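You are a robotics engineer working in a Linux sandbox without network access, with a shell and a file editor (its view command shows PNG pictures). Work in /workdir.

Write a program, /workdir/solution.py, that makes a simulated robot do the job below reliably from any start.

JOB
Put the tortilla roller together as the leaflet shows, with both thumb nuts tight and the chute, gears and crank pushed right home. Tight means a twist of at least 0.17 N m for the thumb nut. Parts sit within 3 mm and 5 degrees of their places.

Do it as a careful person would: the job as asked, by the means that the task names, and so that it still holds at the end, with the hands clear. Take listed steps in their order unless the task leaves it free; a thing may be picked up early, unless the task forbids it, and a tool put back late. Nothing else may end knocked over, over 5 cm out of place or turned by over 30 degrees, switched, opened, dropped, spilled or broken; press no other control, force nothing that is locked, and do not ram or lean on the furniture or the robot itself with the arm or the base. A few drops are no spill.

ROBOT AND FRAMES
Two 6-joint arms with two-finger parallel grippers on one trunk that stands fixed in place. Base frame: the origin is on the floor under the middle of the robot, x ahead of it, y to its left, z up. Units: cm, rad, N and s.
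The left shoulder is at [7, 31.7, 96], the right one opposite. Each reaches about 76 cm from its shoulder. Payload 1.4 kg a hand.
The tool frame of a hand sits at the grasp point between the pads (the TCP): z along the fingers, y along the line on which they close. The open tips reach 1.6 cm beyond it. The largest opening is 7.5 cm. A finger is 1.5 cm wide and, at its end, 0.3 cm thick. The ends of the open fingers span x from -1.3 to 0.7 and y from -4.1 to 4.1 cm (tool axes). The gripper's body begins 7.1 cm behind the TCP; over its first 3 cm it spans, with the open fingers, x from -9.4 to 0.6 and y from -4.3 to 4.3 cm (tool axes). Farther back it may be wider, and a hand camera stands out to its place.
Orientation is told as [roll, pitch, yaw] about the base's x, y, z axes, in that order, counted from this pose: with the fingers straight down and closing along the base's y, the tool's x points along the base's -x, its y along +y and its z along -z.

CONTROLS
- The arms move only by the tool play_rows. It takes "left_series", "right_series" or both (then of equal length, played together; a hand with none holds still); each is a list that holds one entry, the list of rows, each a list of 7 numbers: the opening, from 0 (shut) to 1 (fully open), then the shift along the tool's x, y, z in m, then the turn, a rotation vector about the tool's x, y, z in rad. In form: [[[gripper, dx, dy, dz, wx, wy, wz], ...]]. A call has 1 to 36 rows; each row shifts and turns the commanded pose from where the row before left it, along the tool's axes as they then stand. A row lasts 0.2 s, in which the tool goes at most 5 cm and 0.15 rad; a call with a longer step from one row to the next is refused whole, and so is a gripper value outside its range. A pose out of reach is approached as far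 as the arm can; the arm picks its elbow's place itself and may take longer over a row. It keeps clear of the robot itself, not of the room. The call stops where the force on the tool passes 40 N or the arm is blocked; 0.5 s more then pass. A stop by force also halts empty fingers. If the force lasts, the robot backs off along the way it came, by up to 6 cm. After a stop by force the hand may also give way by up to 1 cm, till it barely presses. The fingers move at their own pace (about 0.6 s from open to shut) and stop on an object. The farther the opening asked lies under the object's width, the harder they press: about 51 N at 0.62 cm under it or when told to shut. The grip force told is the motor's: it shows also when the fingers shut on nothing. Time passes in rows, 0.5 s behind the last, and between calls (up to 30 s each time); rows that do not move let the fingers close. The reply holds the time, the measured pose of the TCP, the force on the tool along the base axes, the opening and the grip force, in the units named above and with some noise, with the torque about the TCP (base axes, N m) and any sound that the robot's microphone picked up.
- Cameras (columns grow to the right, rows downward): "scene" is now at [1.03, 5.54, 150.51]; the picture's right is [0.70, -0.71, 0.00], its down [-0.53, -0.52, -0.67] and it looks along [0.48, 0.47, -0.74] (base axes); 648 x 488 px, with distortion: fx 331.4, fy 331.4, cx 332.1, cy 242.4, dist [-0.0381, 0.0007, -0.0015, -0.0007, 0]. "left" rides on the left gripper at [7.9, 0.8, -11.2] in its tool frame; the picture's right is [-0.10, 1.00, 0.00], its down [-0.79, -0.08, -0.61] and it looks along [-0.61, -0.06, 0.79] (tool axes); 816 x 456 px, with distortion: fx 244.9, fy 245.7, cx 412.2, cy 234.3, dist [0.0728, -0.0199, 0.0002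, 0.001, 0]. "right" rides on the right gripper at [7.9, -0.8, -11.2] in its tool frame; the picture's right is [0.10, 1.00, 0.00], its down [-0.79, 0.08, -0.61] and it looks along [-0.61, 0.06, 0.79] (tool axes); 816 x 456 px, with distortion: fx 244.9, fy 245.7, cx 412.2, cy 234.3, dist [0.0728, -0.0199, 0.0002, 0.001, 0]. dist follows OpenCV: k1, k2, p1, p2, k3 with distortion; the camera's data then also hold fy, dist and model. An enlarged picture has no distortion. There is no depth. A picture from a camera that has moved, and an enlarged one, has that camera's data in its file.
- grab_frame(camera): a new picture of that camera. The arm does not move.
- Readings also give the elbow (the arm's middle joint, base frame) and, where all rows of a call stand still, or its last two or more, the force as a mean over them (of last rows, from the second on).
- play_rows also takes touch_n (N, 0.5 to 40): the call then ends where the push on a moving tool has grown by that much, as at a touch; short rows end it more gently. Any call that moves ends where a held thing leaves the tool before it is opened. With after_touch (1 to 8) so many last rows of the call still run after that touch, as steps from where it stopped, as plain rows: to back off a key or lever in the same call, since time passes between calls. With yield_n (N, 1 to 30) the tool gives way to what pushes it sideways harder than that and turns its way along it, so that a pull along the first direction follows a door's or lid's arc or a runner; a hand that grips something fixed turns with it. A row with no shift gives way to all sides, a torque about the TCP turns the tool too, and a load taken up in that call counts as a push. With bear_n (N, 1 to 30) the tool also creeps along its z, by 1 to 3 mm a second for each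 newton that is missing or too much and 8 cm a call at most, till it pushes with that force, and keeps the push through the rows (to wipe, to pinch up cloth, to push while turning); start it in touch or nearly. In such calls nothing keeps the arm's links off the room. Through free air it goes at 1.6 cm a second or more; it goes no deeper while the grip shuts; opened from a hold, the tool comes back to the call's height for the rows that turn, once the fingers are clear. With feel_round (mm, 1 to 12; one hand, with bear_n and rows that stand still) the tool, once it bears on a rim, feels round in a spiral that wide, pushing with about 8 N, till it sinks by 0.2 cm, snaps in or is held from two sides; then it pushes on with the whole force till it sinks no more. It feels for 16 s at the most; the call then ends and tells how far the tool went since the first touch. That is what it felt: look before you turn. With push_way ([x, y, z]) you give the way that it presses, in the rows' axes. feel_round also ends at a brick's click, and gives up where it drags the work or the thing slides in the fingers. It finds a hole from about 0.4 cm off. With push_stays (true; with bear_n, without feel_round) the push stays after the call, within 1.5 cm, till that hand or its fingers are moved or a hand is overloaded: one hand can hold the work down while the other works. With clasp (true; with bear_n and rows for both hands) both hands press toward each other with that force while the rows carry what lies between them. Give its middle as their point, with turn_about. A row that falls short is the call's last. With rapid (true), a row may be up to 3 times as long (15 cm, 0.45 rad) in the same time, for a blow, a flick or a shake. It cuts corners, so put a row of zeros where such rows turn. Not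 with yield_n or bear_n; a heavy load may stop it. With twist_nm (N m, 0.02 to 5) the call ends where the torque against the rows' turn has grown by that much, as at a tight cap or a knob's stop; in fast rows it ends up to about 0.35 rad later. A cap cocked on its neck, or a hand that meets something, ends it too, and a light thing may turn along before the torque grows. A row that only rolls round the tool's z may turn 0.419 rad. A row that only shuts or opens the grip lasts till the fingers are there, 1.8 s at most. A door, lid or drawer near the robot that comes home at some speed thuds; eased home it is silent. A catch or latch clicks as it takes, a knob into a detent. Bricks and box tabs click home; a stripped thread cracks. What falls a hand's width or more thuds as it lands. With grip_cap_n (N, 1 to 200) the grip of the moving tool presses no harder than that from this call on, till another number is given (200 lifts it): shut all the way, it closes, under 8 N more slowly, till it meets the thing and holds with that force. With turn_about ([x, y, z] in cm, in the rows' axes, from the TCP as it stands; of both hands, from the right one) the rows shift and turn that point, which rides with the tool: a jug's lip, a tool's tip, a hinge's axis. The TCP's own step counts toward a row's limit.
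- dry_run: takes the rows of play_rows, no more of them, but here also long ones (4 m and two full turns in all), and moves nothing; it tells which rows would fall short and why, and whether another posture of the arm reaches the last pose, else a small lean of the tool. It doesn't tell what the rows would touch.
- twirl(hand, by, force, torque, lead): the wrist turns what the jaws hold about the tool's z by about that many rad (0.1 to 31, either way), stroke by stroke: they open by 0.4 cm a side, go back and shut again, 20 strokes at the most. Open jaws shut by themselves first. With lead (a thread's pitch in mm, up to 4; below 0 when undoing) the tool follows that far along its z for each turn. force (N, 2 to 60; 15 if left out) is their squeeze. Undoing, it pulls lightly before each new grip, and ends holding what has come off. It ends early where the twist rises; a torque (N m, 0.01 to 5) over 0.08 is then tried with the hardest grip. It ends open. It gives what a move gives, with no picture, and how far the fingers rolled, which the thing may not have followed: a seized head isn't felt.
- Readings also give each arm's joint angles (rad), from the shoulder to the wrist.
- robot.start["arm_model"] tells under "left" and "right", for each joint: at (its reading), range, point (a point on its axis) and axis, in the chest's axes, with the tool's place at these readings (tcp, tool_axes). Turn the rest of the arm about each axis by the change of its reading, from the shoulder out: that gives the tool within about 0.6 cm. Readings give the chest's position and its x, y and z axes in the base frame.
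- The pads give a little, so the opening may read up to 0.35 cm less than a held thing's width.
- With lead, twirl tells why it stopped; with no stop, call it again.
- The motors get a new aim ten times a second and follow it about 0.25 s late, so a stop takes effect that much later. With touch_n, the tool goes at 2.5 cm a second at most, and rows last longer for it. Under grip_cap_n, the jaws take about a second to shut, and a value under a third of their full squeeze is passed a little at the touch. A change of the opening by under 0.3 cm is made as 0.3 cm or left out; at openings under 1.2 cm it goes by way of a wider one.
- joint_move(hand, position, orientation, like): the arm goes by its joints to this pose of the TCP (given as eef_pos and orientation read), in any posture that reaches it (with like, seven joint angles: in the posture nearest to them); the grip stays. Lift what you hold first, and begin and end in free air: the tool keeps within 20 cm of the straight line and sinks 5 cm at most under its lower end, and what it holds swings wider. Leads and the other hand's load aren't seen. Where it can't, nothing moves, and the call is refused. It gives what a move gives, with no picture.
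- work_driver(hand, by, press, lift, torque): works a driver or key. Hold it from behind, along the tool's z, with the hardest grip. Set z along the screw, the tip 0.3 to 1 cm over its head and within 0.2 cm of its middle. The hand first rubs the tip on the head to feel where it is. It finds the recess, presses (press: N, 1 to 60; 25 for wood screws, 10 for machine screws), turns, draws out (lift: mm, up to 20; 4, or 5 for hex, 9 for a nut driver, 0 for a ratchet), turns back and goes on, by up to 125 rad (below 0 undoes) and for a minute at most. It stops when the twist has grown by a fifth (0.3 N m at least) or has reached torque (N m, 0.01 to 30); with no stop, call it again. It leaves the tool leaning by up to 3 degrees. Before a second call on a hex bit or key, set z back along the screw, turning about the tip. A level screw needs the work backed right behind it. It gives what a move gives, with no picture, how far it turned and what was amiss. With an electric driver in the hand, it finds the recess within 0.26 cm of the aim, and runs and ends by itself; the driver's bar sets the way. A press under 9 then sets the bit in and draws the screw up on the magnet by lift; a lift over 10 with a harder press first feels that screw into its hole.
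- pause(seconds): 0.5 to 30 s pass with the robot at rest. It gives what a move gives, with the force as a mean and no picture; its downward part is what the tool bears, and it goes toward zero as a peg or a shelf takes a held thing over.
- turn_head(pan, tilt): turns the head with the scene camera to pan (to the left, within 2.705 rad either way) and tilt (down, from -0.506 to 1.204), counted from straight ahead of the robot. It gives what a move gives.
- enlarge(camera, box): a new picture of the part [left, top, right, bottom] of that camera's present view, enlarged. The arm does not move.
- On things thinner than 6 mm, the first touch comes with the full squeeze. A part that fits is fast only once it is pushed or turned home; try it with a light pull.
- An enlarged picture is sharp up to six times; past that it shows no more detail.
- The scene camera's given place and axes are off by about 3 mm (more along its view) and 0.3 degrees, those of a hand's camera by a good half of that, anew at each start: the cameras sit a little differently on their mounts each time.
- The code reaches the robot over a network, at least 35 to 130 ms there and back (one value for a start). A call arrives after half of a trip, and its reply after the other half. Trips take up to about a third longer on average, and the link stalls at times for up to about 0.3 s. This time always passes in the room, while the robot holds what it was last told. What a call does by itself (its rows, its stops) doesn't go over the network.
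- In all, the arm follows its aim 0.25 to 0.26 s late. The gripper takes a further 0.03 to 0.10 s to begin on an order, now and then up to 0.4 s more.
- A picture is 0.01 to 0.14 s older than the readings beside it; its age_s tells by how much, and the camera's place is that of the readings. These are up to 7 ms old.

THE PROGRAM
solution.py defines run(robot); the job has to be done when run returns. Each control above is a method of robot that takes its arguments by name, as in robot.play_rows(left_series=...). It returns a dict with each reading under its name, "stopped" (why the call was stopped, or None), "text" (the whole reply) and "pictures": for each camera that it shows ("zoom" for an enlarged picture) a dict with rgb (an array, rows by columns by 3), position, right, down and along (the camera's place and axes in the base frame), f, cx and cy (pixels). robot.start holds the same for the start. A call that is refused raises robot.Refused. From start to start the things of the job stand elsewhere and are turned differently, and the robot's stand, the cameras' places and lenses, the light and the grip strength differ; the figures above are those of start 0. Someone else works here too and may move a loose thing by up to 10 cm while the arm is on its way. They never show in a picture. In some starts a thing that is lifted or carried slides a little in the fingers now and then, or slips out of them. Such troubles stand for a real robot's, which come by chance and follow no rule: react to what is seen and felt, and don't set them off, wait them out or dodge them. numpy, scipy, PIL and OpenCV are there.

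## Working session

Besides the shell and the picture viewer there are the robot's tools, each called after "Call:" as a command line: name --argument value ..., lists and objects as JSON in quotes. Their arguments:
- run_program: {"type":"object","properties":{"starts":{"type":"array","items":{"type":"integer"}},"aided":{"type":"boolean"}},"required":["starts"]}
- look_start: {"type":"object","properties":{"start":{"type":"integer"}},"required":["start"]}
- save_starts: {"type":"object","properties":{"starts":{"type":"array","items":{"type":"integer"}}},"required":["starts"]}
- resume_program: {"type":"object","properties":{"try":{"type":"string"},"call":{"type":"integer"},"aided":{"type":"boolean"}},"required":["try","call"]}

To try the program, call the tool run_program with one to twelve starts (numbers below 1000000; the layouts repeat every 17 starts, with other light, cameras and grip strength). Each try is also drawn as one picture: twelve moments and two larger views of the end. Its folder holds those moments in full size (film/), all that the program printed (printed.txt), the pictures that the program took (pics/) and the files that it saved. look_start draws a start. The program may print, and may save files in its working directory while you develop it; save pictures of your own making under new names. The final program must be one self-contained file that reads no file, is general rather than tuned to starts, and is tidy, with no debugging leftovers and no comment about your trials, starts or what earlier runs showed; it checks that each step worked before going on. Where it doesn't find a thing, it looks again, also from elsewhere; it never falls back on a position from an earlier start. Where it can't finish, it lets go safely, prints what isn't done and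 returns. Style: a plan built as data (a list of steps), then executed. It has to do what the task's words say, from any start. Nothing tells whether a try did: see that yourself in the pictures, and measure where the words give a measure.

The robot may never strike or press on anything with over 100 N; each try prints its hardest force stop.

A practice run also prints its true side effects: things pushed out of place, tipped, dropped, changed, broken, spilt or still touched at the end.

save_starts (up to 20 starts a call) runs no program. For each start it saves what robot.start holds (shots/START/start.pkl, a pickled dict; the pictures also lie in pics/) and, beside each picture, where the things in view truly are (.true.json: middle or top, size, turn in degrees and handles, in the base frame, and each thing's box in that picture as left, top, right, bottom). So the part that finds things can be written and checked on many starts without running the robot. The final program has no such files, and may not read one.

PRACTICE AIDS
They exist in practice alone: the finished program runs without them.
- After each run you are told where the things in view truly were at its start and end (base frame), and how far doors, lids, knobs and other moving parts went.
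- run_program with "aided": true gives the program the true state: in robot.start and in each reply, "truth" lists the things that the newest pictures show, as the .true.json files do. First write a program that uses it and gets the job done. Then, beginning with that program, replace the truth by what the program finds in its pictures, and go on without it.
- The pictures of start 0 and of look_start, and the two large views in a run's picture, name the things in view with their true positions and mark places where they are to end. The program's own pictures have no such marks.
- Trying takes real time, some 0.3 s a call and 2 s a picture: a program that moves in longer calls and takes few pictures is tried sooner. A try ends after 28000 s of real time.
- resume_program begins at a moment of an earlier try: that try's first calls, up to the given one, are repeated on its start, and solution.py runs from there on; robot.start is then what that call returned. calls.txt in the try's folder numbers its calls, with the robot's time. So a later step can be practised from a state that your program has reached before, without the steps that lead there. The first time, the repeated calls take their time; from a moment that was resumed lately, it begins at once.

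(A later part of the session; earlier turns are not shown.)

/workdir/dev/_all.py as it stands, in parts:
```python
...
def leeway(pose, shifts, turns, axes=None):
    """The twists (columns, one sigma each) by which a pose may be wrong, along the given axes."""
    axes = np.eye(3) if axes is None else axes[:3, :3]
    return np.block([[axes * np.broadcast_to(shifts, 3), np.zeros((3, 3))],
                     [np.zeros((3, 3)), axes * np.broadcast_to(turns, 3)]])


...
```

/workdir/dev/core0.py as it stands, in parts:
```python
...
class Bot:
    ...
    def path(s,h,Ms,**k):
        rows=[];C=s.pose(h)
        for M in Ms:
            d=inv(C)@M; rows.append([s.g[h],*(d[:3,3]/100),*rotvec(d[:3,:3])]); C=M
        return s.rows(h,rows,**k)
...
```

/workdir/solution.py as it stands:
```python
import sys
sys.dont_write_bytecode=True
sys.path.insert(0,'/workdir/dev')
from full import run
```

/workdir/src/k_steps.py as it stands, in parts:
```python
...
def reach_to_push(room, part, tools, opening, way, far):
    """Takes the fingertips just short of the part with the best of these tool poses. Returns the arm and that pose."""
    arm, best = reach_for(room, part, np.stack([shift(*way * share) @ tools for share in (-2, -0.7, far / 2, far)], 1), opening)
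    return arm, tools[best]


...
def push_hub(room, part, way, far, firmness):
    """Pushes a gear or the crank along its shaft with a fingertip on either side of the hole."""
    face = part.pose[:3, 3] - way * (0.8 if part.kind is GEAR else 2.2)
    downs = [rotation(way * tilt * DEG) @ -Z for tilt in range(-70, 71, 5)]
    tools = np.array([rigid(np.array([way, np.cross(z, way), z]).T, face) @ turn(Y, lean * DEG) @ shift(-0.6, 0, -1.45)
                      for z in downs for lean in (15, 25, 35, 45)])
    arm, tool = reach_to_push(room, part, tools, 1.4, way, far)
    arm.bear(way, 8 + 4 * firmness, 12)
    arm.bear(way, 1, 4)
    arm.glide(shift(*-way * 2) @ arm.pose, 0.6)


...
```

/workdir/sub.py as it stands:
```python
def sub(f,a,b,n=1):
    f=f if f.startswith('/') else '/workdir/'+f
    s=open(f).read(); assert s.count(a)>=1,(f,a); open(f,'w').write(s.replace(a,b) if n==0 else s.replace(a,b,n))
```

```bash
cd /workdir; cat src/j_find.py
```

```text
# ---------------------------------------------------------------- finding things

TABLE_LOW, TABLE_HIGH = np.array([-46.0, -25.0]), np.array([47.0, 32.0])
TABLE_SPOTS = level(np.stack(np.meshgrid(*map(np.arange, TABLE_LOW, TABLE_HIGH, (3, 3))), -1).reshape(-1, 2), 1)
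SPOT_WEIGHTS = np.where(TABLE_SPOTS[:, 1] < 20, 1, 0.2)
MACHINE_SPOTS = skin([box((-12, -10, 0), (12, 10, 14))], 6)
MAP_LOW, MAP_HIGH, MAP_SCALE = TABLE_LOW - 4, TABLE_HIGH + (9, 4), 12
HIDING_SPOTS = np.array([(x, y, 0) for y in (14, -10) for x in (0, -28, 28)])
SEARCH_ORDER = [(LEAFLET,), (BOARD,), (CHUTE,), (HOPPER,), ROLLERS, (CRANK,), (BAR,), (GEAR,), (NUT,)]
CONVINCING = {BOARD: 0.3, NUT: 0.68, GEAR: 0.5}
TABLE_RIM = [box((-60, -40, 0), (-46, 60, 0.01)), box((47, -40, 0), (48, 60, 0.01)), box((-60, -40, 0), (60, -24.6, 0.01))]
PARKS = np.array([(swing, *folded, 0, 0) for swing in np.arange(-4, 5) * 0.3
                  for folded in ((-0.66, 2.0, 1.4), (-0.4, 1.95, 1.42), (-0.1, 1.7, 1.4), (0.24, 1.26, 1.14))])
FOLDED = np.array([0, -0.4, 1.95, 1.42, 0, 0])


def find_frame(view):
    """The frame's pose, tried at each of the largest green patches, or None."""
    green = cv2.dilate((view.paint('green') > 0.5).astype(np.uint8), np.ones((5, 5), np.uint8))
    _, _, patches, middles = cv2.connectedComponentsWithStats(green)
    fits = []
    for k in np.argsort(-patches[1:, 4])[:3] + 1:
        spot = view.on_plane(middles[k], TABLE + 5)
        for yaw in np.arctan2(spot[1], spot[0]) + np.arange(-150, -29, 10) * DEG:
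            guess = shift(spot[0], spot[1], TABLE) @ turn(Z, yaw)
            fits.append(Fit(FRAME, guess, [view], leeway(guess, (4, 4, 0.1), (0.002, 0.002, 0.08)), most=250))
    best = max(fits, key=lambda fit: fit.match * min(fit.count, 200), default=None)
    return best.pose if best and best.match > 0.35 and best.count > 60 else None


def register(room, doubt, more=np.zeros((0, 3))):
    """Corrects the scene camera's pose by what it sees of the frame. Returns the view, or None."""
    view = room.scene(np.vstack([moved(room.frame, corners((-11, -10, 0), (11, 10, 14))), more]))
    fit = Fit(FRAME, room.frame, [view], leeway(room.frame, doubt, np.array([0.01, 0.01, 0.035]) * doubt), most=1200)
    if fit.match < 0.55 or fit.count < 200:
        return None
    room.head.correct(room.frame @ inverse(fit.pose))
    view.pose = room.frame @ inverse(fit.pose) @ view.pose
    return view


def locate_frame(room):
    """Finds the frame in the scene camera's picture; if it doesn't show, folds the arms away and looks around."""
    head = room.head
    for bearing in (None, 0, 0.8, -0.8, 0.4, -0.4):
        if bearing is not None:
            for arm in room.arms:
                arm.home = FOLDED
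            park(room)
            head.face(np.array([55 * np.cos(bearing), 55 * np.sin(bearing), TABLE]))
        head.lens.balls = room.arm_balls()
        room.frame = find_frame(head.lens)
        if room.frame is not None:
            room.frame[:3] = (shift(*room.frame[:2, 3], TABLE) @ turn(Z, heading(room.frame)))[:3]
            head.face(room.frame[:3, 3])
            clear_the_view(room, TABLE_SPOTS, SPOT_WEIGHTS)
            balance_colours(room, head)
            if register(room, 0.6) and register(room, 0.2):
                return
            room.frame = None
    raise Trouble('the frame is nowhere to be seen')


def hidden_by(room, arm, angles, spots):
    eye = room.head.lens.pose[:3, 3]
    centres, radii = arm.silhouette(angles, arm.opening)
    return behind_balls(spots - eye, centres - eye, radii + 1.5)


def clear_the_view(room, spots, weights):
    """Parks each arm, as folded as may be, where it hides the least of these spots. Returns which are still hidden."""
    spots = moved(room.frame, spots)
    for arm, other in (room.arms, room.arms[::-1]):
        free = PARKS[clearance(arm, PARKS, WIDEST, room.obstacles(arm), far=5) > 4]
        prices = [(weights * hidden_by(room, arm, angles, spots)).sum() + norm(angles - FOLDED - 0.6 * arm.side * np.eye(6)[0]) for angles in free]
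        if len(free):
            arm.home = free[np.argmin(prices)]
            park(room, other)
    return np.any([hidden_by(room, arm, arm.angles, spots) for arm in room.arms], axis=0)


def table_map(room, tiles):
    """Views from one place, joined into one that looks straight down on the table with the machine's axes."""
    eye = tiles[0].pose[:3, 3]
    nadir = moved(inverse(room.frame), eye)
    lens = {'f': MAP_SCALE * nadir[2], 'cx': (nadir[0] - MAP_LOW[0]) * MAP_SCALE, 'cy': (MAP_HIGH[1] - nadir[1]) * MAP_SCALE}
    columns, rows = np.meshgrid(*map(np.arange, (MAP_HIGH - MAP_LOW) * MAP_SCALE))
    points = moved(room.frame, np.stack([MAP_LOW[0] + columns / MAP_SCALE, MAP_HIGH[1] - rows / MAP_SCALE, 0 * rows], -1))
    total, weight = 0, 1e-6
    for tile in tiles:
        pixels = np.clip(tile.project(points), -9, 9999).astype(np.float32)
        inside = np.clip(np.minimum(pixels, tile.size - 1 - pixels).min(-1, keepdims=True), 0, 30)
        total, weight = total + inside * cv2.remap(tile.rgb, pixels, None, cv2.INTER_CUBIC), weight + inside
    return View({'rgb': np.uint8(total / weight), **lens}, rigid(room.frame[:3, :3] * [1, -1, -1], eye))


def map_from_head(room):
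    xs, ys = np.linspace(MAP_LOW[0], MAP_HIGH[0], 4), np.linspace(MAP_LOW[1], MAP_HIGH[1], 3)
    view = table_map(room, [room.head.look(moved(room.frame, corners((x0 - 1, y0 - 1, 0), (x1 + 1, y1 + 1, 0))))
                            for x0, x1 in zip(xs, xs[1:]) for y0, y1 in zip(ys, ys[1:])])
    view.balls = room.arm_balls()
    return view


def map_from_hand(room, spot):
    """A map of the table round this spot, as a hand's camera sees it from as steeply above as it gets."""
    arm = look_from(room, moved(room.frame, spot), lambda ways: -8 * ways[:, 2], (30, 36))
    sight(room, arm)
    tile = arm.look(moved(room.frame, spot + corners((-20, -18, 0), (20, 18, 0))))
    centres, radii = arm.balls(arm.angles, arm.opening)
    tile.rgb = tile.rgb * (1 - blots(tile, centres[radii < 2], radii[radii < 2] + 0.25))[..., None]
    return table_map(room, [tile])


def blots(view, centres, radii):
    """The pixels that these balls cover."""
    mask, depths = np.zeros(view.size[::-1], np.uint8), moved(inverse(view.pose), centres)[:, 2]
    for pixel, radius, depth in zip(view.project(centres), radii, depths):
        if depth > 2 * radius:
            cv2.circle(mask, np.int32(pixel), int(1.1 * view.focal[0] * radius / depth), 1, -1)
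    return mask


def footprint(view, solids):
    """The pixels that these solids cover."""
    mask = np.zeros(view.size[::-1], np.uint8)
    for solid in solids:
        cv2.fillConvexPoly(mask, cv2.convexHull(np.int32(np.round(view.project(skin([solid], 50 if not solid[2] else 2))))), 1)
    return mask


def unexplained(room, view):
    """The pixels of the map that show something, but not the robot, the table's rim or a thing whose place is known."""
    known = [solid for part in room.parts if part.pose is not None and part.kind is not BOARD for solid in part.solids]
    taken = footprint(view, known + placed(FRAME_SOLIDS + TABLE_RIM, room.frame) + ROBOT_SOLIDS[:1])
    if view.balls is not None:
        taken |= blots(view, *view.balls)
    return 1 - cv2.dilate(taken | cv2.dilate(np.uint8(~view.rgb.any(2)), np.ones((11, 11), np.uint8)), np.ones((5, 5), np.uint8))


def lying(kind, rests):
    """The unlike ways in which a thing can lie: each of its rests at close enough headings."""
    for rest in rests:
        same = 2 if kind in (*ROLLERS, GEAR) else 1 if kind is NUT else sum((rest @ M @ inverse(rest))[2, 2] > 0.99 for M in kind.alike)
        on_end = kind.axle is not None and abs(rest[2, :3] @ kind.axle) > 0.9
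        half = 0.01 if on_end else 0.55 if kind is LEAFLET else np.pi / same
        for yaw in np.arange(-half, half, min(1.1 / min(kind.size, 16), 0.26)):
            yield turn(Z, yaw) @ rest


def candidates(room, view, kind, rests, free):
    """The places on the map where the kind's outline meets the most edges and encloses its colour, best first."""
    shape, edges = (GEAR_BLANK, view.stencil('gold', 0.7 * MAP_SCALE)) if kind is GEAR else (kind.shape, view)
    step, cell = (2 if kind.size < 3 else 3 if kind.size < 10 else 4), 16
    span, border = cell * MAP_SCALE // step + 1, 60 * MAP_SCALE // step
    free, colour = (cv2.resize(np.float32(image), None, fx=1 / step, fy=1 / step, interpolation=cv2.INTER_AREA)
                    for image in (free, cv2.blur(view.paint(kind.colour), (7, 7))))
    maps = [np.pad(edges.edge_maps(step, paint)[:, 1:-1, 1:-1] * free, ((0, 0), (border,) * 2, (border,) * 2)) for paint in shape.paints]
    colour, found = np.pad(colour, border), []

    def windows(pixels):
        cells = np.floor((np.clip(pixels, -500, view.size + 500) + 0.5) / step).astype(int) + border - span // 2
        return [(slice(row, row + span), slice(column, column + span)) for column, row in cells]

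    spots = [(x, 20) for x in (-8, 8)] if kind is LEAFLET else [(x, y) for x in range(-40, 41, cell) for y in range(-17, 16, cell)]
    for x, y in spots:
        for pose in lying(kind, rests):
            pose = room.frame @ shift(x, y) @ pose
            outline = Outline(shape, pose, view.unbounded(), 200)
            if len(outline.points) < 10:
                continue
            score = np.mean([maps[paint][way][window] for paint, way, window in zip(outline.painted, outline.ways, windows(outline.pixels))], 0)
            score *= 0.2 + np.mean([colour[window] for window in windows(view.project(moved(pose, kind.core)))], 0)
            centre = moved(pose, kind.middle)
            for _ in range(2):
                row, column = np.unravel_index(score.argmax(), score.shape)
                there = view.on_plane(view.project(centre) + (np.array([column, row]) - span // 2) * step, centre[2])
                found.append((score[row, column], shift(*there - centre) @ pose))
                cv2.circle(score, (int(column), int(row)), 2 * MAP_SCALE // step, 0, -1)
    chosen = []
    for score, pose in sorted(found, key=lambda entry: -entry[0])[:200]:
        if sum(norm(moved(pose, kind.middle) - moved(other, kind.middle)) < 1.5 for _, other in chosen) < 3:
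            chosen.append((score, pose))
    return chosen[:15]


def set_down(room, view, kind, pose):
    """The pose that looks the same in the view, with the thing resting on the board or on the table."""
    centre = moved(pose, kind.middle)
    height = centre[2] - moved(pose, kind.skin)[:, 2].min() + room.ground(centre)
    return shift(*view.on_plane(view.project(centre), height) - centre) @ pose


def sightings(room, view, kind, rests):
    """Fits of the kind on the map with how well each convinces, best first."""
    free, found = unexplained(room, view), []
    view.blocked_by = room.sights([room.board]) + [(FRAME, room.frame)]
    for score, pose in candidates(room, view, kind, rests, free):
        pose = set_down(room, view, kind, pose)
        fit = fit_lying(kind, pose, view, (0.4, 0.4, 0.01), 0.06, 280)
        columns, rows = np.clip(view.project(moved(fit.pose, kind.core)).astype(int), 0, view.size - 1).T
        colour = np.average(cv2.blur(view.paint(kind.colour), (7, 7))[rows, columns], weights=free[rows, columns] + 0.01)
        found.append((fit.match * (0.5 + 0.5 * colour) * (min(score / 0.12, 1) * min(0.1 + 2 * free[rows, columns].mean(), 1)) ** 0.5, fit))
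    return sorted(found, key=lambda entry: -entry[0])


def look_for(room, view, kinds, leniency):
    """Gives the missing parts of these kinds, which look alike on the map, the places that convince."""
    missing = [part for part in room.parts if part.kind in kinds and part.pose is None]
    if not missing:
        return
    kind, poses = missing[0].kind, []
    rests = kind.rests if kind in room.toppled else kind.rests[:1 + (kind in (CRANK, GEAR))]
    missed = room.missed_at[kind]
    found = [(score * 0.85 ** sum(norm(moved(fit.pose, kind.middle) - spot) < 1 for spot in missed), fit.pose)
             for score, fit in sightings(room, view, kind, rests)]
    for score, pose in sorted(found, key=lambda entry: -entry[0]):
        apart = all(norm(moved(pose, kind.middle) - moved(other, kind.middle)) > 2.1 for other in poses)
        if score > leniency * 0.7 ** room.wanted[kind] * CONVINCING.get(kind, 0.57) and apart and len(poses) < len(missing):
            poses.append(pose)
    if kind in ROLLERS:
        def shade(pose):
            return np.median(view.smooth.sum(2)[footprint(view, [rod(1.7, -6, 6, at=pose @ ALONG_X)]) > 0])

        poses.sort(key=shade, reverse=True)
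        if len(poses) == 1 and shade(poses[0]) < 1.07 * np.median(view.smooth.sum(2)):
            missing.reverse()
        poses = [right_way_round(part.kind, pose, view, 0) for part, pose in zip(missing, poses)]
    for part, pose in zip(missing, poses):
        part.pose = pose


def missing_things(room):
    return [part for part in room.parts if part.pose is None and part is not room.leaflet]


def search(room, view, leniency=1.0):
    """Looks on this map for all that is missing."""
    for kinds in SEARCH_ORDER:
        look_for(room, view, kinds, leniency)
    for part in room.parts:
        if len(part.kind.grips) and part.pose is None:
            room.toppled.add(part.kind)
        elif len(part.kind.grips) and not (part.slot or part.perched):
            part.pose = set_down(room, view, part.kind, part.pose)


def confirm(room, view):
    """Forgets the places of the things that are lost, and of those that the map ought to show there and doesn't."""
    for part in room.parts:
        part.pose, part.lost = None if part.lost else part.pose, False
    for part in room.parts:
        if part.pose is not None and part.slot is None:
            view.blocked_by = room.sights([room.board, part]) + [(FRAME, room.frame)]
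            fit = fit_lying(part.kind, part.pose, view, (0.2, 0.2, 0.01), 0.03, 280)
            if fit.count > 0.5 * len(Outline(part.kind.shape, part.pose, view.unbounded(), 280).points):
                shown = fit.match > 0.8 * CONVINCING.get(part.kind, 0.57)
                part.pose, part.perched = fit.pose if shown else None, part.perched and shown


def search_from_head(room):
    """Maps the table; if something doesn't show, once more with the arms parked elsewhere."""
    hidden = clear_the_view(room, TABLE_SPOTS, SPOT_WEIGHTS)
    view = map_from_head(room)
    confirm(room, view)
    search(room, view)
    if missing_things(room):
        hidden &= clear_the_view(room, TABLE_SPOTS, SPOT_WEIGHTS * np.where(hidden, 1, 0.03))
        search(room, map_from_head(room), 0.9)
    room.unseen = TABLE_SPOTS[hidden]


def search_from_hands(room):
    """Looks for what is still missing with the hands' cameras, first where the head saw least."""
    for spot in sorted(HIDING_SPOTS, key=lambda spot: -(np.linalg.norm(room.unseen - spot, axis=1) < 14).sum()):
        if room.hands and missing_things(room):
            with contextlib.suppress(Trouble):
                search(room, map_from_hand(room, spot), 1.1)
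    clear_the_view(room, MACHINE_SPOTS, 0.2)


def survey(room):
    """Finds all loose things, or makes sure that they still lie where they did."""
    fixtures = [(part, part.pose) for part in (room.leaflet, room.board)]
    search_from_head(room)
    search_from_hands(room)
    for part, pose in fixtures:
        part.pose = pose if part.pose is None else part.pose
```

```bash
cd /workdir; cat > build.sh <<'F'
#!/bin/bash
cd /workdir; cat src/[a-z]_*.py > solution.py; python -c "import ast;ast.parse(open('solution.py').read())" && wc solution.py
F
chmod +x build.sh; ./build.sh
cat > /tmp/unused.py <<'F'
import ast,collections,re
src=open('/workdir/solution.py').read(); t=ast.parse(src)
words=collections.Counter(re.findall(r'[A-Za-z_][A-Za-z_0-9]*',src))
defs=set()
for n in ast.walk(t):
    if isinstance(n,(ast.FunctionDef,ast.ClassDef)): defs.add(n.name)
    if isinstance(n,ast.Name) and isinstance(n.ctx,ast.Store): defs.add(n.id)
    if isinstance(n,ast.Attribute) and isinstance(n.ctx,ast.Store): defs.add(n.attr)
    if isinstance(n,ast.arg): defs.add(n.arg)
loads=collections.Counter()
for n in ast.walk(t):
    if isinstance(n,ast.Name) and isinstance(n.ctx,ast.Load): loads[n.id]+=1
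    if isinstance(n,ast.Attribute) and isinstance(n.ctx,ast.Load): loads[n.attr]+=1
print(sorted(d for d in defs if loads[d]==0))
# per function unused locals / args
for f in ast.walk(t):
    if isinstance(f,ast.FunctionDef):
        st={n.id for n in ast.walk(f) if isinstance(n,ast.Name) and isinstance(n.ctx,ast.Store)}|{a.arg for a in f.args.args}
        ld={n.id for n in ast.walk(f) if isinstance(n,ast.Name) and isinstance(n.ctx,ast.Load)}
        u=st-ld-{'_','self'}
        if u: print(f.name,u)
F
python /tmp/unused.py; python -m pyflakes solution.py 2>&1 | head; cat dev/full.py | head -150
```

```text
  2656  17039 136405 solution.py
['_', '__init__', 'run']
leeway {'pose'}
seat_roller {'way'}
seat_nut {'way'}
push_hub {'tool'}
python3.13: No module named pyflakes
"""the whole plan with logs and snapshots"""
from run import *
import json
OPT=json.load(open('/workdir/dev/opt.json'))
_print=print
def P(*a): _print(*a,flush=True)
def snapshot(room,tag):
    link=room.link; robot=link.robot; link.robot=None; room.calls=CALLS[0]
    pics=link.readings.pop('pictures',None)
    for o in (*room.arms,room.head):
        o.lens.slopes,o.lens.paints={}, {}
    View.__getstate__=_viewstate
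    pickle.dump(room,open(f"snap_{link.readings['time']:.1f}.pkl",'wb')); link.robot=robot; del View.__getstate__
    P(f"== {tag} (call {CALLS[0]}, t={link.readings['time']:.0f}, real {time.time()-T0:.0f})")
def _red(self): return (_kind,(self.name,))
def _kind(name): return next(k for k in vars(lib).values() if isinstance(k,Kind) and k.name==name)
Kind.__reduce__=_red
def _viewstate(self):
    d=dict(self.__dict__); d.update(smooth=None,tones=None,rgb=None,slopes={},paints={},blocked_by=[]); return d
def wrap_fn(owner,name,after=None,before=None):
    f=getattr(owner,name)
    def g(*a,**k):
        if before: before(*a,**k)
        r=f(*a,**k)
        if after: after(r,*a,**k)
        return r
    setattr(owner,name,g)
ROOM=[None]
def patch(room):
    for p in room.parts: p.__dict__.setdefault('perched',False); p.__dict__.setdefault('lost',False)
    for k,v in dict(toppled=set(),missed_at=collections.defaultdict(list),poor_holds=[],wanted=collections.Counter(),unseen=np.zeros((0,3))).items(): room.__dict__.setdefault(k,v)
    for a in (*room.arms,room.head): a.__dict__.setdefault('gains',1)
    for a in room.arms: a.__dict__.setdefault('eye',np.array([7.9,.8*a.side,-11.2]))
def R(M): return rel(ROOM[0],M)
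wrap_fn(lib,'attempt',before=lambda room,step,failed: snapshot(room,step.title+(' AFTER SETBACK' if failed else '')))
wrap_fn(lib,'gauge',after=lambda r,room,slot: P(f' gauge {slot.name} {r:.2f}'))
wrap_fn(lib,'read_square',after=lambda r,*a: P(f' square {wrap(r,np.pi/2)/DEG:.1f}'))
wrap_fn(lib,'end_match',after=lambda r,*a: P(f'   ends {r:.2f}'))
wrap_fn(lib,'look_for',after=lambda r,room,view,kinds,l: cv2.imwrite(f'map{CALLS[0]}.jpg',draw(view.unbounded(),room.sights(),most=500)) if kinds[0] is NUT else 0)
wrap_fn(lib,'balance_colours',after=lambda r,room,c: P(' gains',c.gains))
wrap_fn(lib,'survey',after=lambda r,room: 0)
def _hold(h,pl,arms,near=None):
    if h is None: P(' hold NONE'); return
    T=inverse(pl.room.frame)@pl.part.pose@h.same@h.grip; P(f' hold {pl.kind.name} {h.arm.name} cost={h.cost:.1f} w={h.width:.1f} p={T[:3,3].round(1)} z={T[:3,2].round(2)} y={T[:3,1].round(2)}')
wrap_fn(Planner,'hold',after=_hold)
def _entry(e,pl,c,rest_first=False):
    if e is None: P(' entry NONE'); return
    T=inverse(pl.room.frame)@c.tool_for(e.poses[-1]); P(f' entry final={e.rest is None} cost={e.cost:.1f} p={T[:3,3].round(1)} z={T[:3,2].round(2)} y={T[:3,1].round(2)}')
wrap_fn(Planner,'entry',after=_entry)
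wrap_fn(Carry,'measure',after=lambda r,c: P(f'  at {R(c.pose)}',r))
wrap_fn(Carry,'lead',after=lambda r,c,*a: P(f'  led {R(c.pose)} f={c.arm.force}'))
wrap_fn(Carry,'let_go',before=lambda c: P(f'  let go {R(c.pose)}'))
wrap_fn(Arm,'grip',after=lambda r,a,o,**k: P(f'  grip {a.opening}') if o==0 else 0)
T0=time.time()
_c=Link.call
def capped(self,control,**a):
    if self.readings['time']>OPT.get('cap',1900): raise RuntimeError('time cap')
    return _c(self,control,**a)
Link.call=capped
def run(robot):
    VERB[0]=OPT.get('verb',0)
    if robot.start['time']>0.5:
        k=os.path.basename(os.getcwd()).split('_')[1]
        f=min(sorted(glob.glob(f"/workdir/runs/*_{k}/snap_*.pkl"))[::-1],key=lambda f:abs(float(f.split('_')[-1][:-4])-robot.start['time']))
        room=pickle.load(open(f,'rb')); P('time',robot.start['time'],f)
        room.link.robot=robot; room.link.readings.update(robot.start); CALLS[0]=room.calls; P('resumed from',f)
    else: room=Room(Link(robot))
    ROOM[0]=room
    patch(room)
    if 'clear the way for the chute' in room.done: room.done.add('find what the head could not see')
    if OPT.get('exec'): exec(OPT['exec'])
    if 'until' in OPT: del lib.PLAN[OPT['until']:]
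    lib.MOST_SETBACKS=OPT.get('setbacks',4)
    out=sys.stdout; sys.stdout=open('log.txt','w')
    try:
        exec(open('/workdir/dev/'+OPT['test']).read(),dict(globals(),room=room)) if OPT.get('test') else lib.work(room,robot.Refused)
        snapshot(room,'end'); free_the_hands(room)
        photo(room,moved(room.frame,FRAME_BOX*1.5),'end')
    except Exception: traceback.print_exc(file=sys.stdout)
    P({k:round(v) for k,v in SPENT.items()},'cpu',round(time.process_time()))
    pickle.dump(TIMES,open('times.pkl','wb'))
    sys.stdout.close(); sys.stdout=out
    L=open('log.txt').read().split('\n')
    print(*[l[:200] for l in L if l.startswith(('Setback','Traceback')) or 'rror' in l],*[l for l in L if l.startswith('==')][-1:],f'undone {sum(not is_done(room,s) for s in lib.PLAN)}',sep='\n')
```

```bash
cd /workdir; python - <<'F'
import re,glob
for f in glob.glob('src/*.py'):
    s=open(f).read()
    t=re.sub(r'leeway\((?:np\.eye\(4\)|pose|tool|guess|room\.frame|home|axle|seat), ', 'leeway(', s)
    if t!=s: open(f,'w').write(t)
from sub import sub
sub('src/k_steps.py',"    arm, tool = reach_to_push(room, part, tools, 1.4, way, far)\n","    arm, _ = reach_to_push(room, part, tools, 1.4, way, far)\n")
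F
grep -n "leeway" src/*.py dev/*.py | cut -c1-190; ./build.sh; cd /tmp; python -c "
import sys; sys.path.insert(0,'/workdir'); sys.dont_write_bytecode=True
import time;t=time.process_time(); import solution; print('ok',time.process_time()-t)"
```

```text
src/d_vision.py:166:def leeway(shifts, turns, axes=None):
src/e_arm.py:175:        fit = Fit(fingers, np.eye(4), [view], leeway(0.18, 0.003))
src/i_hands.py:150:        free = leeway(shifts, (tilt, tilt, yaw))
src/i_hands.py:155:        pose = Fit(GEAR_BLANK, pose, [patches], leeway(shifts, (tilt, tilt, yaw)), most=280).pose
src/i_hands.py:229:            doubt = leeway(np.array([0.15, 0.04, 0.15]) * scale, np.array([0.015, 0.04, 0.015]) * scale, tool)
src/i_hands.py:249:        doubt = np.hstack([leeway((0.1, 0.1, 0.01), 0, view.pose)[:, :3], leeway(0, (0.01, 0.03, 0.01), tool)[:, 3:]])
src/j_find.py:28:            fits.append(Fit(FRAME, guess, [view], leeway((4, 4, 0.1), (0.002, 0.002, 0.08)), most=250))
src/j_find.py:36:    fit = Fit(FRAME, room.frame, [view], leeway(doubt, np.array([0.01, 0.01, 0.035]) * doubt), most=1200)
src/k_steps.py:118:    doubt = leeway(0.05 + 0.15 * np.abs(slot.out) + 0.08 * X, (spin, 0.006, 0.006), room.frame)
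src/k_steps.py:161:    doubt = leeway((0.15, 0.06, 0.06), (0.12, 0.004, 0.004), axle)
src/k_steps.py:395:    doubt = leeway((0.05, 0.05, 0.2), (0.01, 0.01, 0.06))
dev/_all.py:638:def leeway(pose, shifts, turns, axes=None):
dev/_all.py:882:        fit = Fit(fingers, np.eye(4), [view], leeway(np.eye(4), 0.18, 0.003))
dev/_all.py:1539:        free = leeway(pose, shifts, (tilt, tilt, yaw))
dev/_all.py:1544:        pose = Fit(GEAR_BLANK, pose, [patches], leeway(pose, shifts, (tilt, tilt, yaw)), most=280).pose
dev/_all.py:1618:            doubt = leeway(tool, np.array([0.15, 0.04, 0.15]) * scale, np.array([0.015, 0.04, 0.015]) * scale, tool)
dev/_all.py:1638:        doubt = np.hstack([leeway(tool, (0.1, 0.1, 0.01), 0, view.pose)[:, :3], leeway(tool, 0, (0.01, 0.03, 0.01), tool)[:, 3:]])
dev/_all.py:1823:            fits.append(Fit(FRAME, guess, [view], leeway(guess, (4, 4, 0.1), (0.002, 0.002, 0.08)), most=250))
dev/_all.py:1831:    fit = Fit(FRAME, room.frame, [view], leeway(room.frame, doubt, np.array([0.01, 0.01, 0.035]) * doubt), most=1200)
dev/_all.py:2203:    doubt = leeway(home, 0.05 + 0.15 * np.abs(slot.out) + 0.08 * X, (spin, 0.006, 0.006), room.frame)
dev/_all.py:2245:    doubt = leeway(axle, (0.15, 0.06, 0.06), (0.12, 0.004, 0.004), axle)
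dev/_all.py:2479:    doubt = leeway(seat, (0.05, 0.05, 0.2), (0.01, 0.01, 0.06))
dev/m_fing2.py:12:        v=View(st['pictures'][h],m); d=leeway(np.eye(4),.12,.002); f=Fit(fingers(**Q),np.eye(4),[v],d,8,m[:3,3]); its.append(dict(views=[v],pose=f.pose,guess=np.eye(4),stat
dev/m_fing2.py:19:    sh=fingers(**{**Q,'o':L[i]['r']['right_opening']/2}); v=View(L[i]['pic'],mount); d=leeway(np.eye(4),.12,.002); f=Fit(sh,np.eye(4),[v],d,20,mount[:3,3]); print(d@f.state
dev/m_frame.py:18:    t=time.time(); v=View(L[1]['pic']); f=Fit(sh,F,[v],leeway(F,[1,1,.01],[.001,.001,.05]),20); print(f.pose,f.match,time.time()-t); F=f.pose
dev/m_frame.py:19:    items=[dict(views=[v],pose=F,doubt=leeway(F,[.3,.3,.02],[.003,.003,.05]))]; idx=[1]
dev/m_frame.py:21:        v=View(L[i]['pic']); t=time.time(); piv=v.pose[:3,3]; d=leeway(F,.6,.06)
dev/m_parts.py:9:        d=leeway(G,sh_,turns); f=Fit(sh,G,[v],d,reach); items.append(dict(views=[v],pose=f.pose,guess=G,state=f.state,doubt=d,m=f.match))
dev/run.py:58:    v=room.scene(moved(room.frame,corners((-10,-10,0),(10,10,14)))); f=Fit(FRAME,room.frame,[v],leeway(room.frame,.4,.006)); room.head.correct(room.frame@inverse(f.pose))
dev/t10.py:9:items=[dict(views=[L[2]],pose=G1,doubt=leeway(G1,(.1,.1,.01),.02)),dict(views=[L[4]],pose=G2,doubt=leeway(G2,(.1,.1,.01),.02))]
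dev/t12.py:6:    f=Fit(FRAME,F,[v],leeway(F,(1,1,.1),(.002,.002,.02)),most=250)
dev/t16.py:16:        P=Fit(p.kind.shape,P,[v],leeway(P,(.6,.6,.01),(.002,.002,.03)),most=299).pose
dev/t17.py:4:P=Fit(p.kind.shape,P,[v],leeway(P,(.6,.6,.01),(.002,.002,.03)),most=299).pose@turn(Z,np.pi)
dev/t17.py:6:        G=P@turn(X,spin); f=Fit(kind.shape,G,[v],leeway(G,(.1,.1,.02),(.1,.003,.01),G),most=299)
dev/t19.py:8:    f=best_of(Fit(kind.shape,d['pose']@ph,[v],leeway(d['pose'],.4,(.03,.03,.06))) for ph in phases(kind))
dev/t20.py:11:        f=best_of(Fit(S,d['pose']@ph,[v],leeway(d['pose'],.3,(.01,.01,.06))) for ph in phases(NUT))
dev/t3.py:9:        piv=v.pose[:3,3]; d=leeway(F,.6,.06); f=Fit(sh,F,[v],d,70,piv); f=Fit(sh,F,[v],d,8,piv,f.state); p=f.pose; print(i,f.match)
dev/t3.py:10:    items.append(dict(views=[v],pose=p,doubt=leeway(F,[.3,.3,.02],[.003,.003,.05]) if i==1 else leeway(F,.5,.03),i=i))
dev/t7.py:12:            f=Fit(FRAME,G,[v],leeway(G,(4,4,.1),(.002,.002,.08)),most=250)
dev/t9.py:12:        f=Fit(S,G,V,leeway(G,(.15,.05,.05),(.03,.001,.001),G),most=299); t+=f.match
dev/t_map.py:7:v=View(load(D+'225_zoom.json')); f=Fit(FRAME,room.frame,[v],leeway(room.frame,1.5,.06),most=1200); print(f.match)
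dev/x1.py:19:            v=room.scene(part.corners(2),[part]); v.blocked_by.append((FRAME,F)); part.pose=Fit(CHUTE,part.pose,[v],leeway(F,(.1,1,.05),.01,F)).pose; print(rel(room,part.pose))
dev/x12.py:19:        g.pose=Fit(GEAR.shape,g.pose,[v],leeway(g.pose,(.3,.02,.02),(.03,.003,.003),g.pose)).pose; print('gear',(inverse(F)@g.pose)[:3,3])
dev/x3.py:12:            v=room.scene(part.corners(2),[part]); v.blocked_by.append((FRAME,F)); part.pose=Fit(CHUTE.shape,part.pose,[v],leeway(F,(.1,1,.05),.01,F)).pose; print(rel(room,part.p
dev/x8.py:16:        v=sight(room,a,np.vstack([part.corners(1),moved(F,FRAME_BOX)])); v=a.look(part.corners(1.)); f=Fit(NUT.shape,part.pose,[v],leeway(F,(.01,.01,.2),.003)); part.pose=f.pose
dev/x9.py:9:        G=pose@turn(X,k*np.pi/2/n); fs.append(Fit(shape,G,[view],leeway(G,shifts,(.12,.004,.004),G),most=299))
dev/x9.py:11:    b=max(fs,key=lambda f:f.match); return Fit(shape,b.pose,[view],leeway(b.pose,shifts,(.05,.004,.004),b.pose))
dev/x9.py:28:        G=Fit(GEAR.shape,g.pose,[v],leeway(g.pose,(.5,.5,.2),(.005,.005,.05))).pose
  2656  17027 136318 solution.py
ok 0.949281875
```

```bash
cd /workdir; sed -i 's/\battempt\b/misses/g' src/k_steps.py; grep -n "misses" src/k_steps.py | head -20; ./build.sh; rm -rf /tmp/src_60; cp -r src /tmp/src_60
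```

```text
152:def read_square(room, slot, misses):
155:    wanted = room.frame[:3, :3] @ unit((side * (0.85, 0.5, 0.7)[misses % 3], -0.35, (0.45, 0.75, 0.6)[misses % 3]))
203:def square_for(room, slot, misses):
205:    angle = read_square(room, slot, misses)
209:            angle = read_square(room, slot, misses)
294:    part, misses = choose_part(room, slot), 0
297:            goal = home_of(room, slot) @ turn(X, square_for(room, slot, misses) if slot.shaft else 0)
300:            planner, misses_here = Planner(room, part, slot.entries(goal)), 0
305:        entry = planner.entry(carry, rest_first=misses_here == 2)
322:        misses, misses_here = misses + 1, misses_here + 1
  2656  17027 136312 solution.py
```

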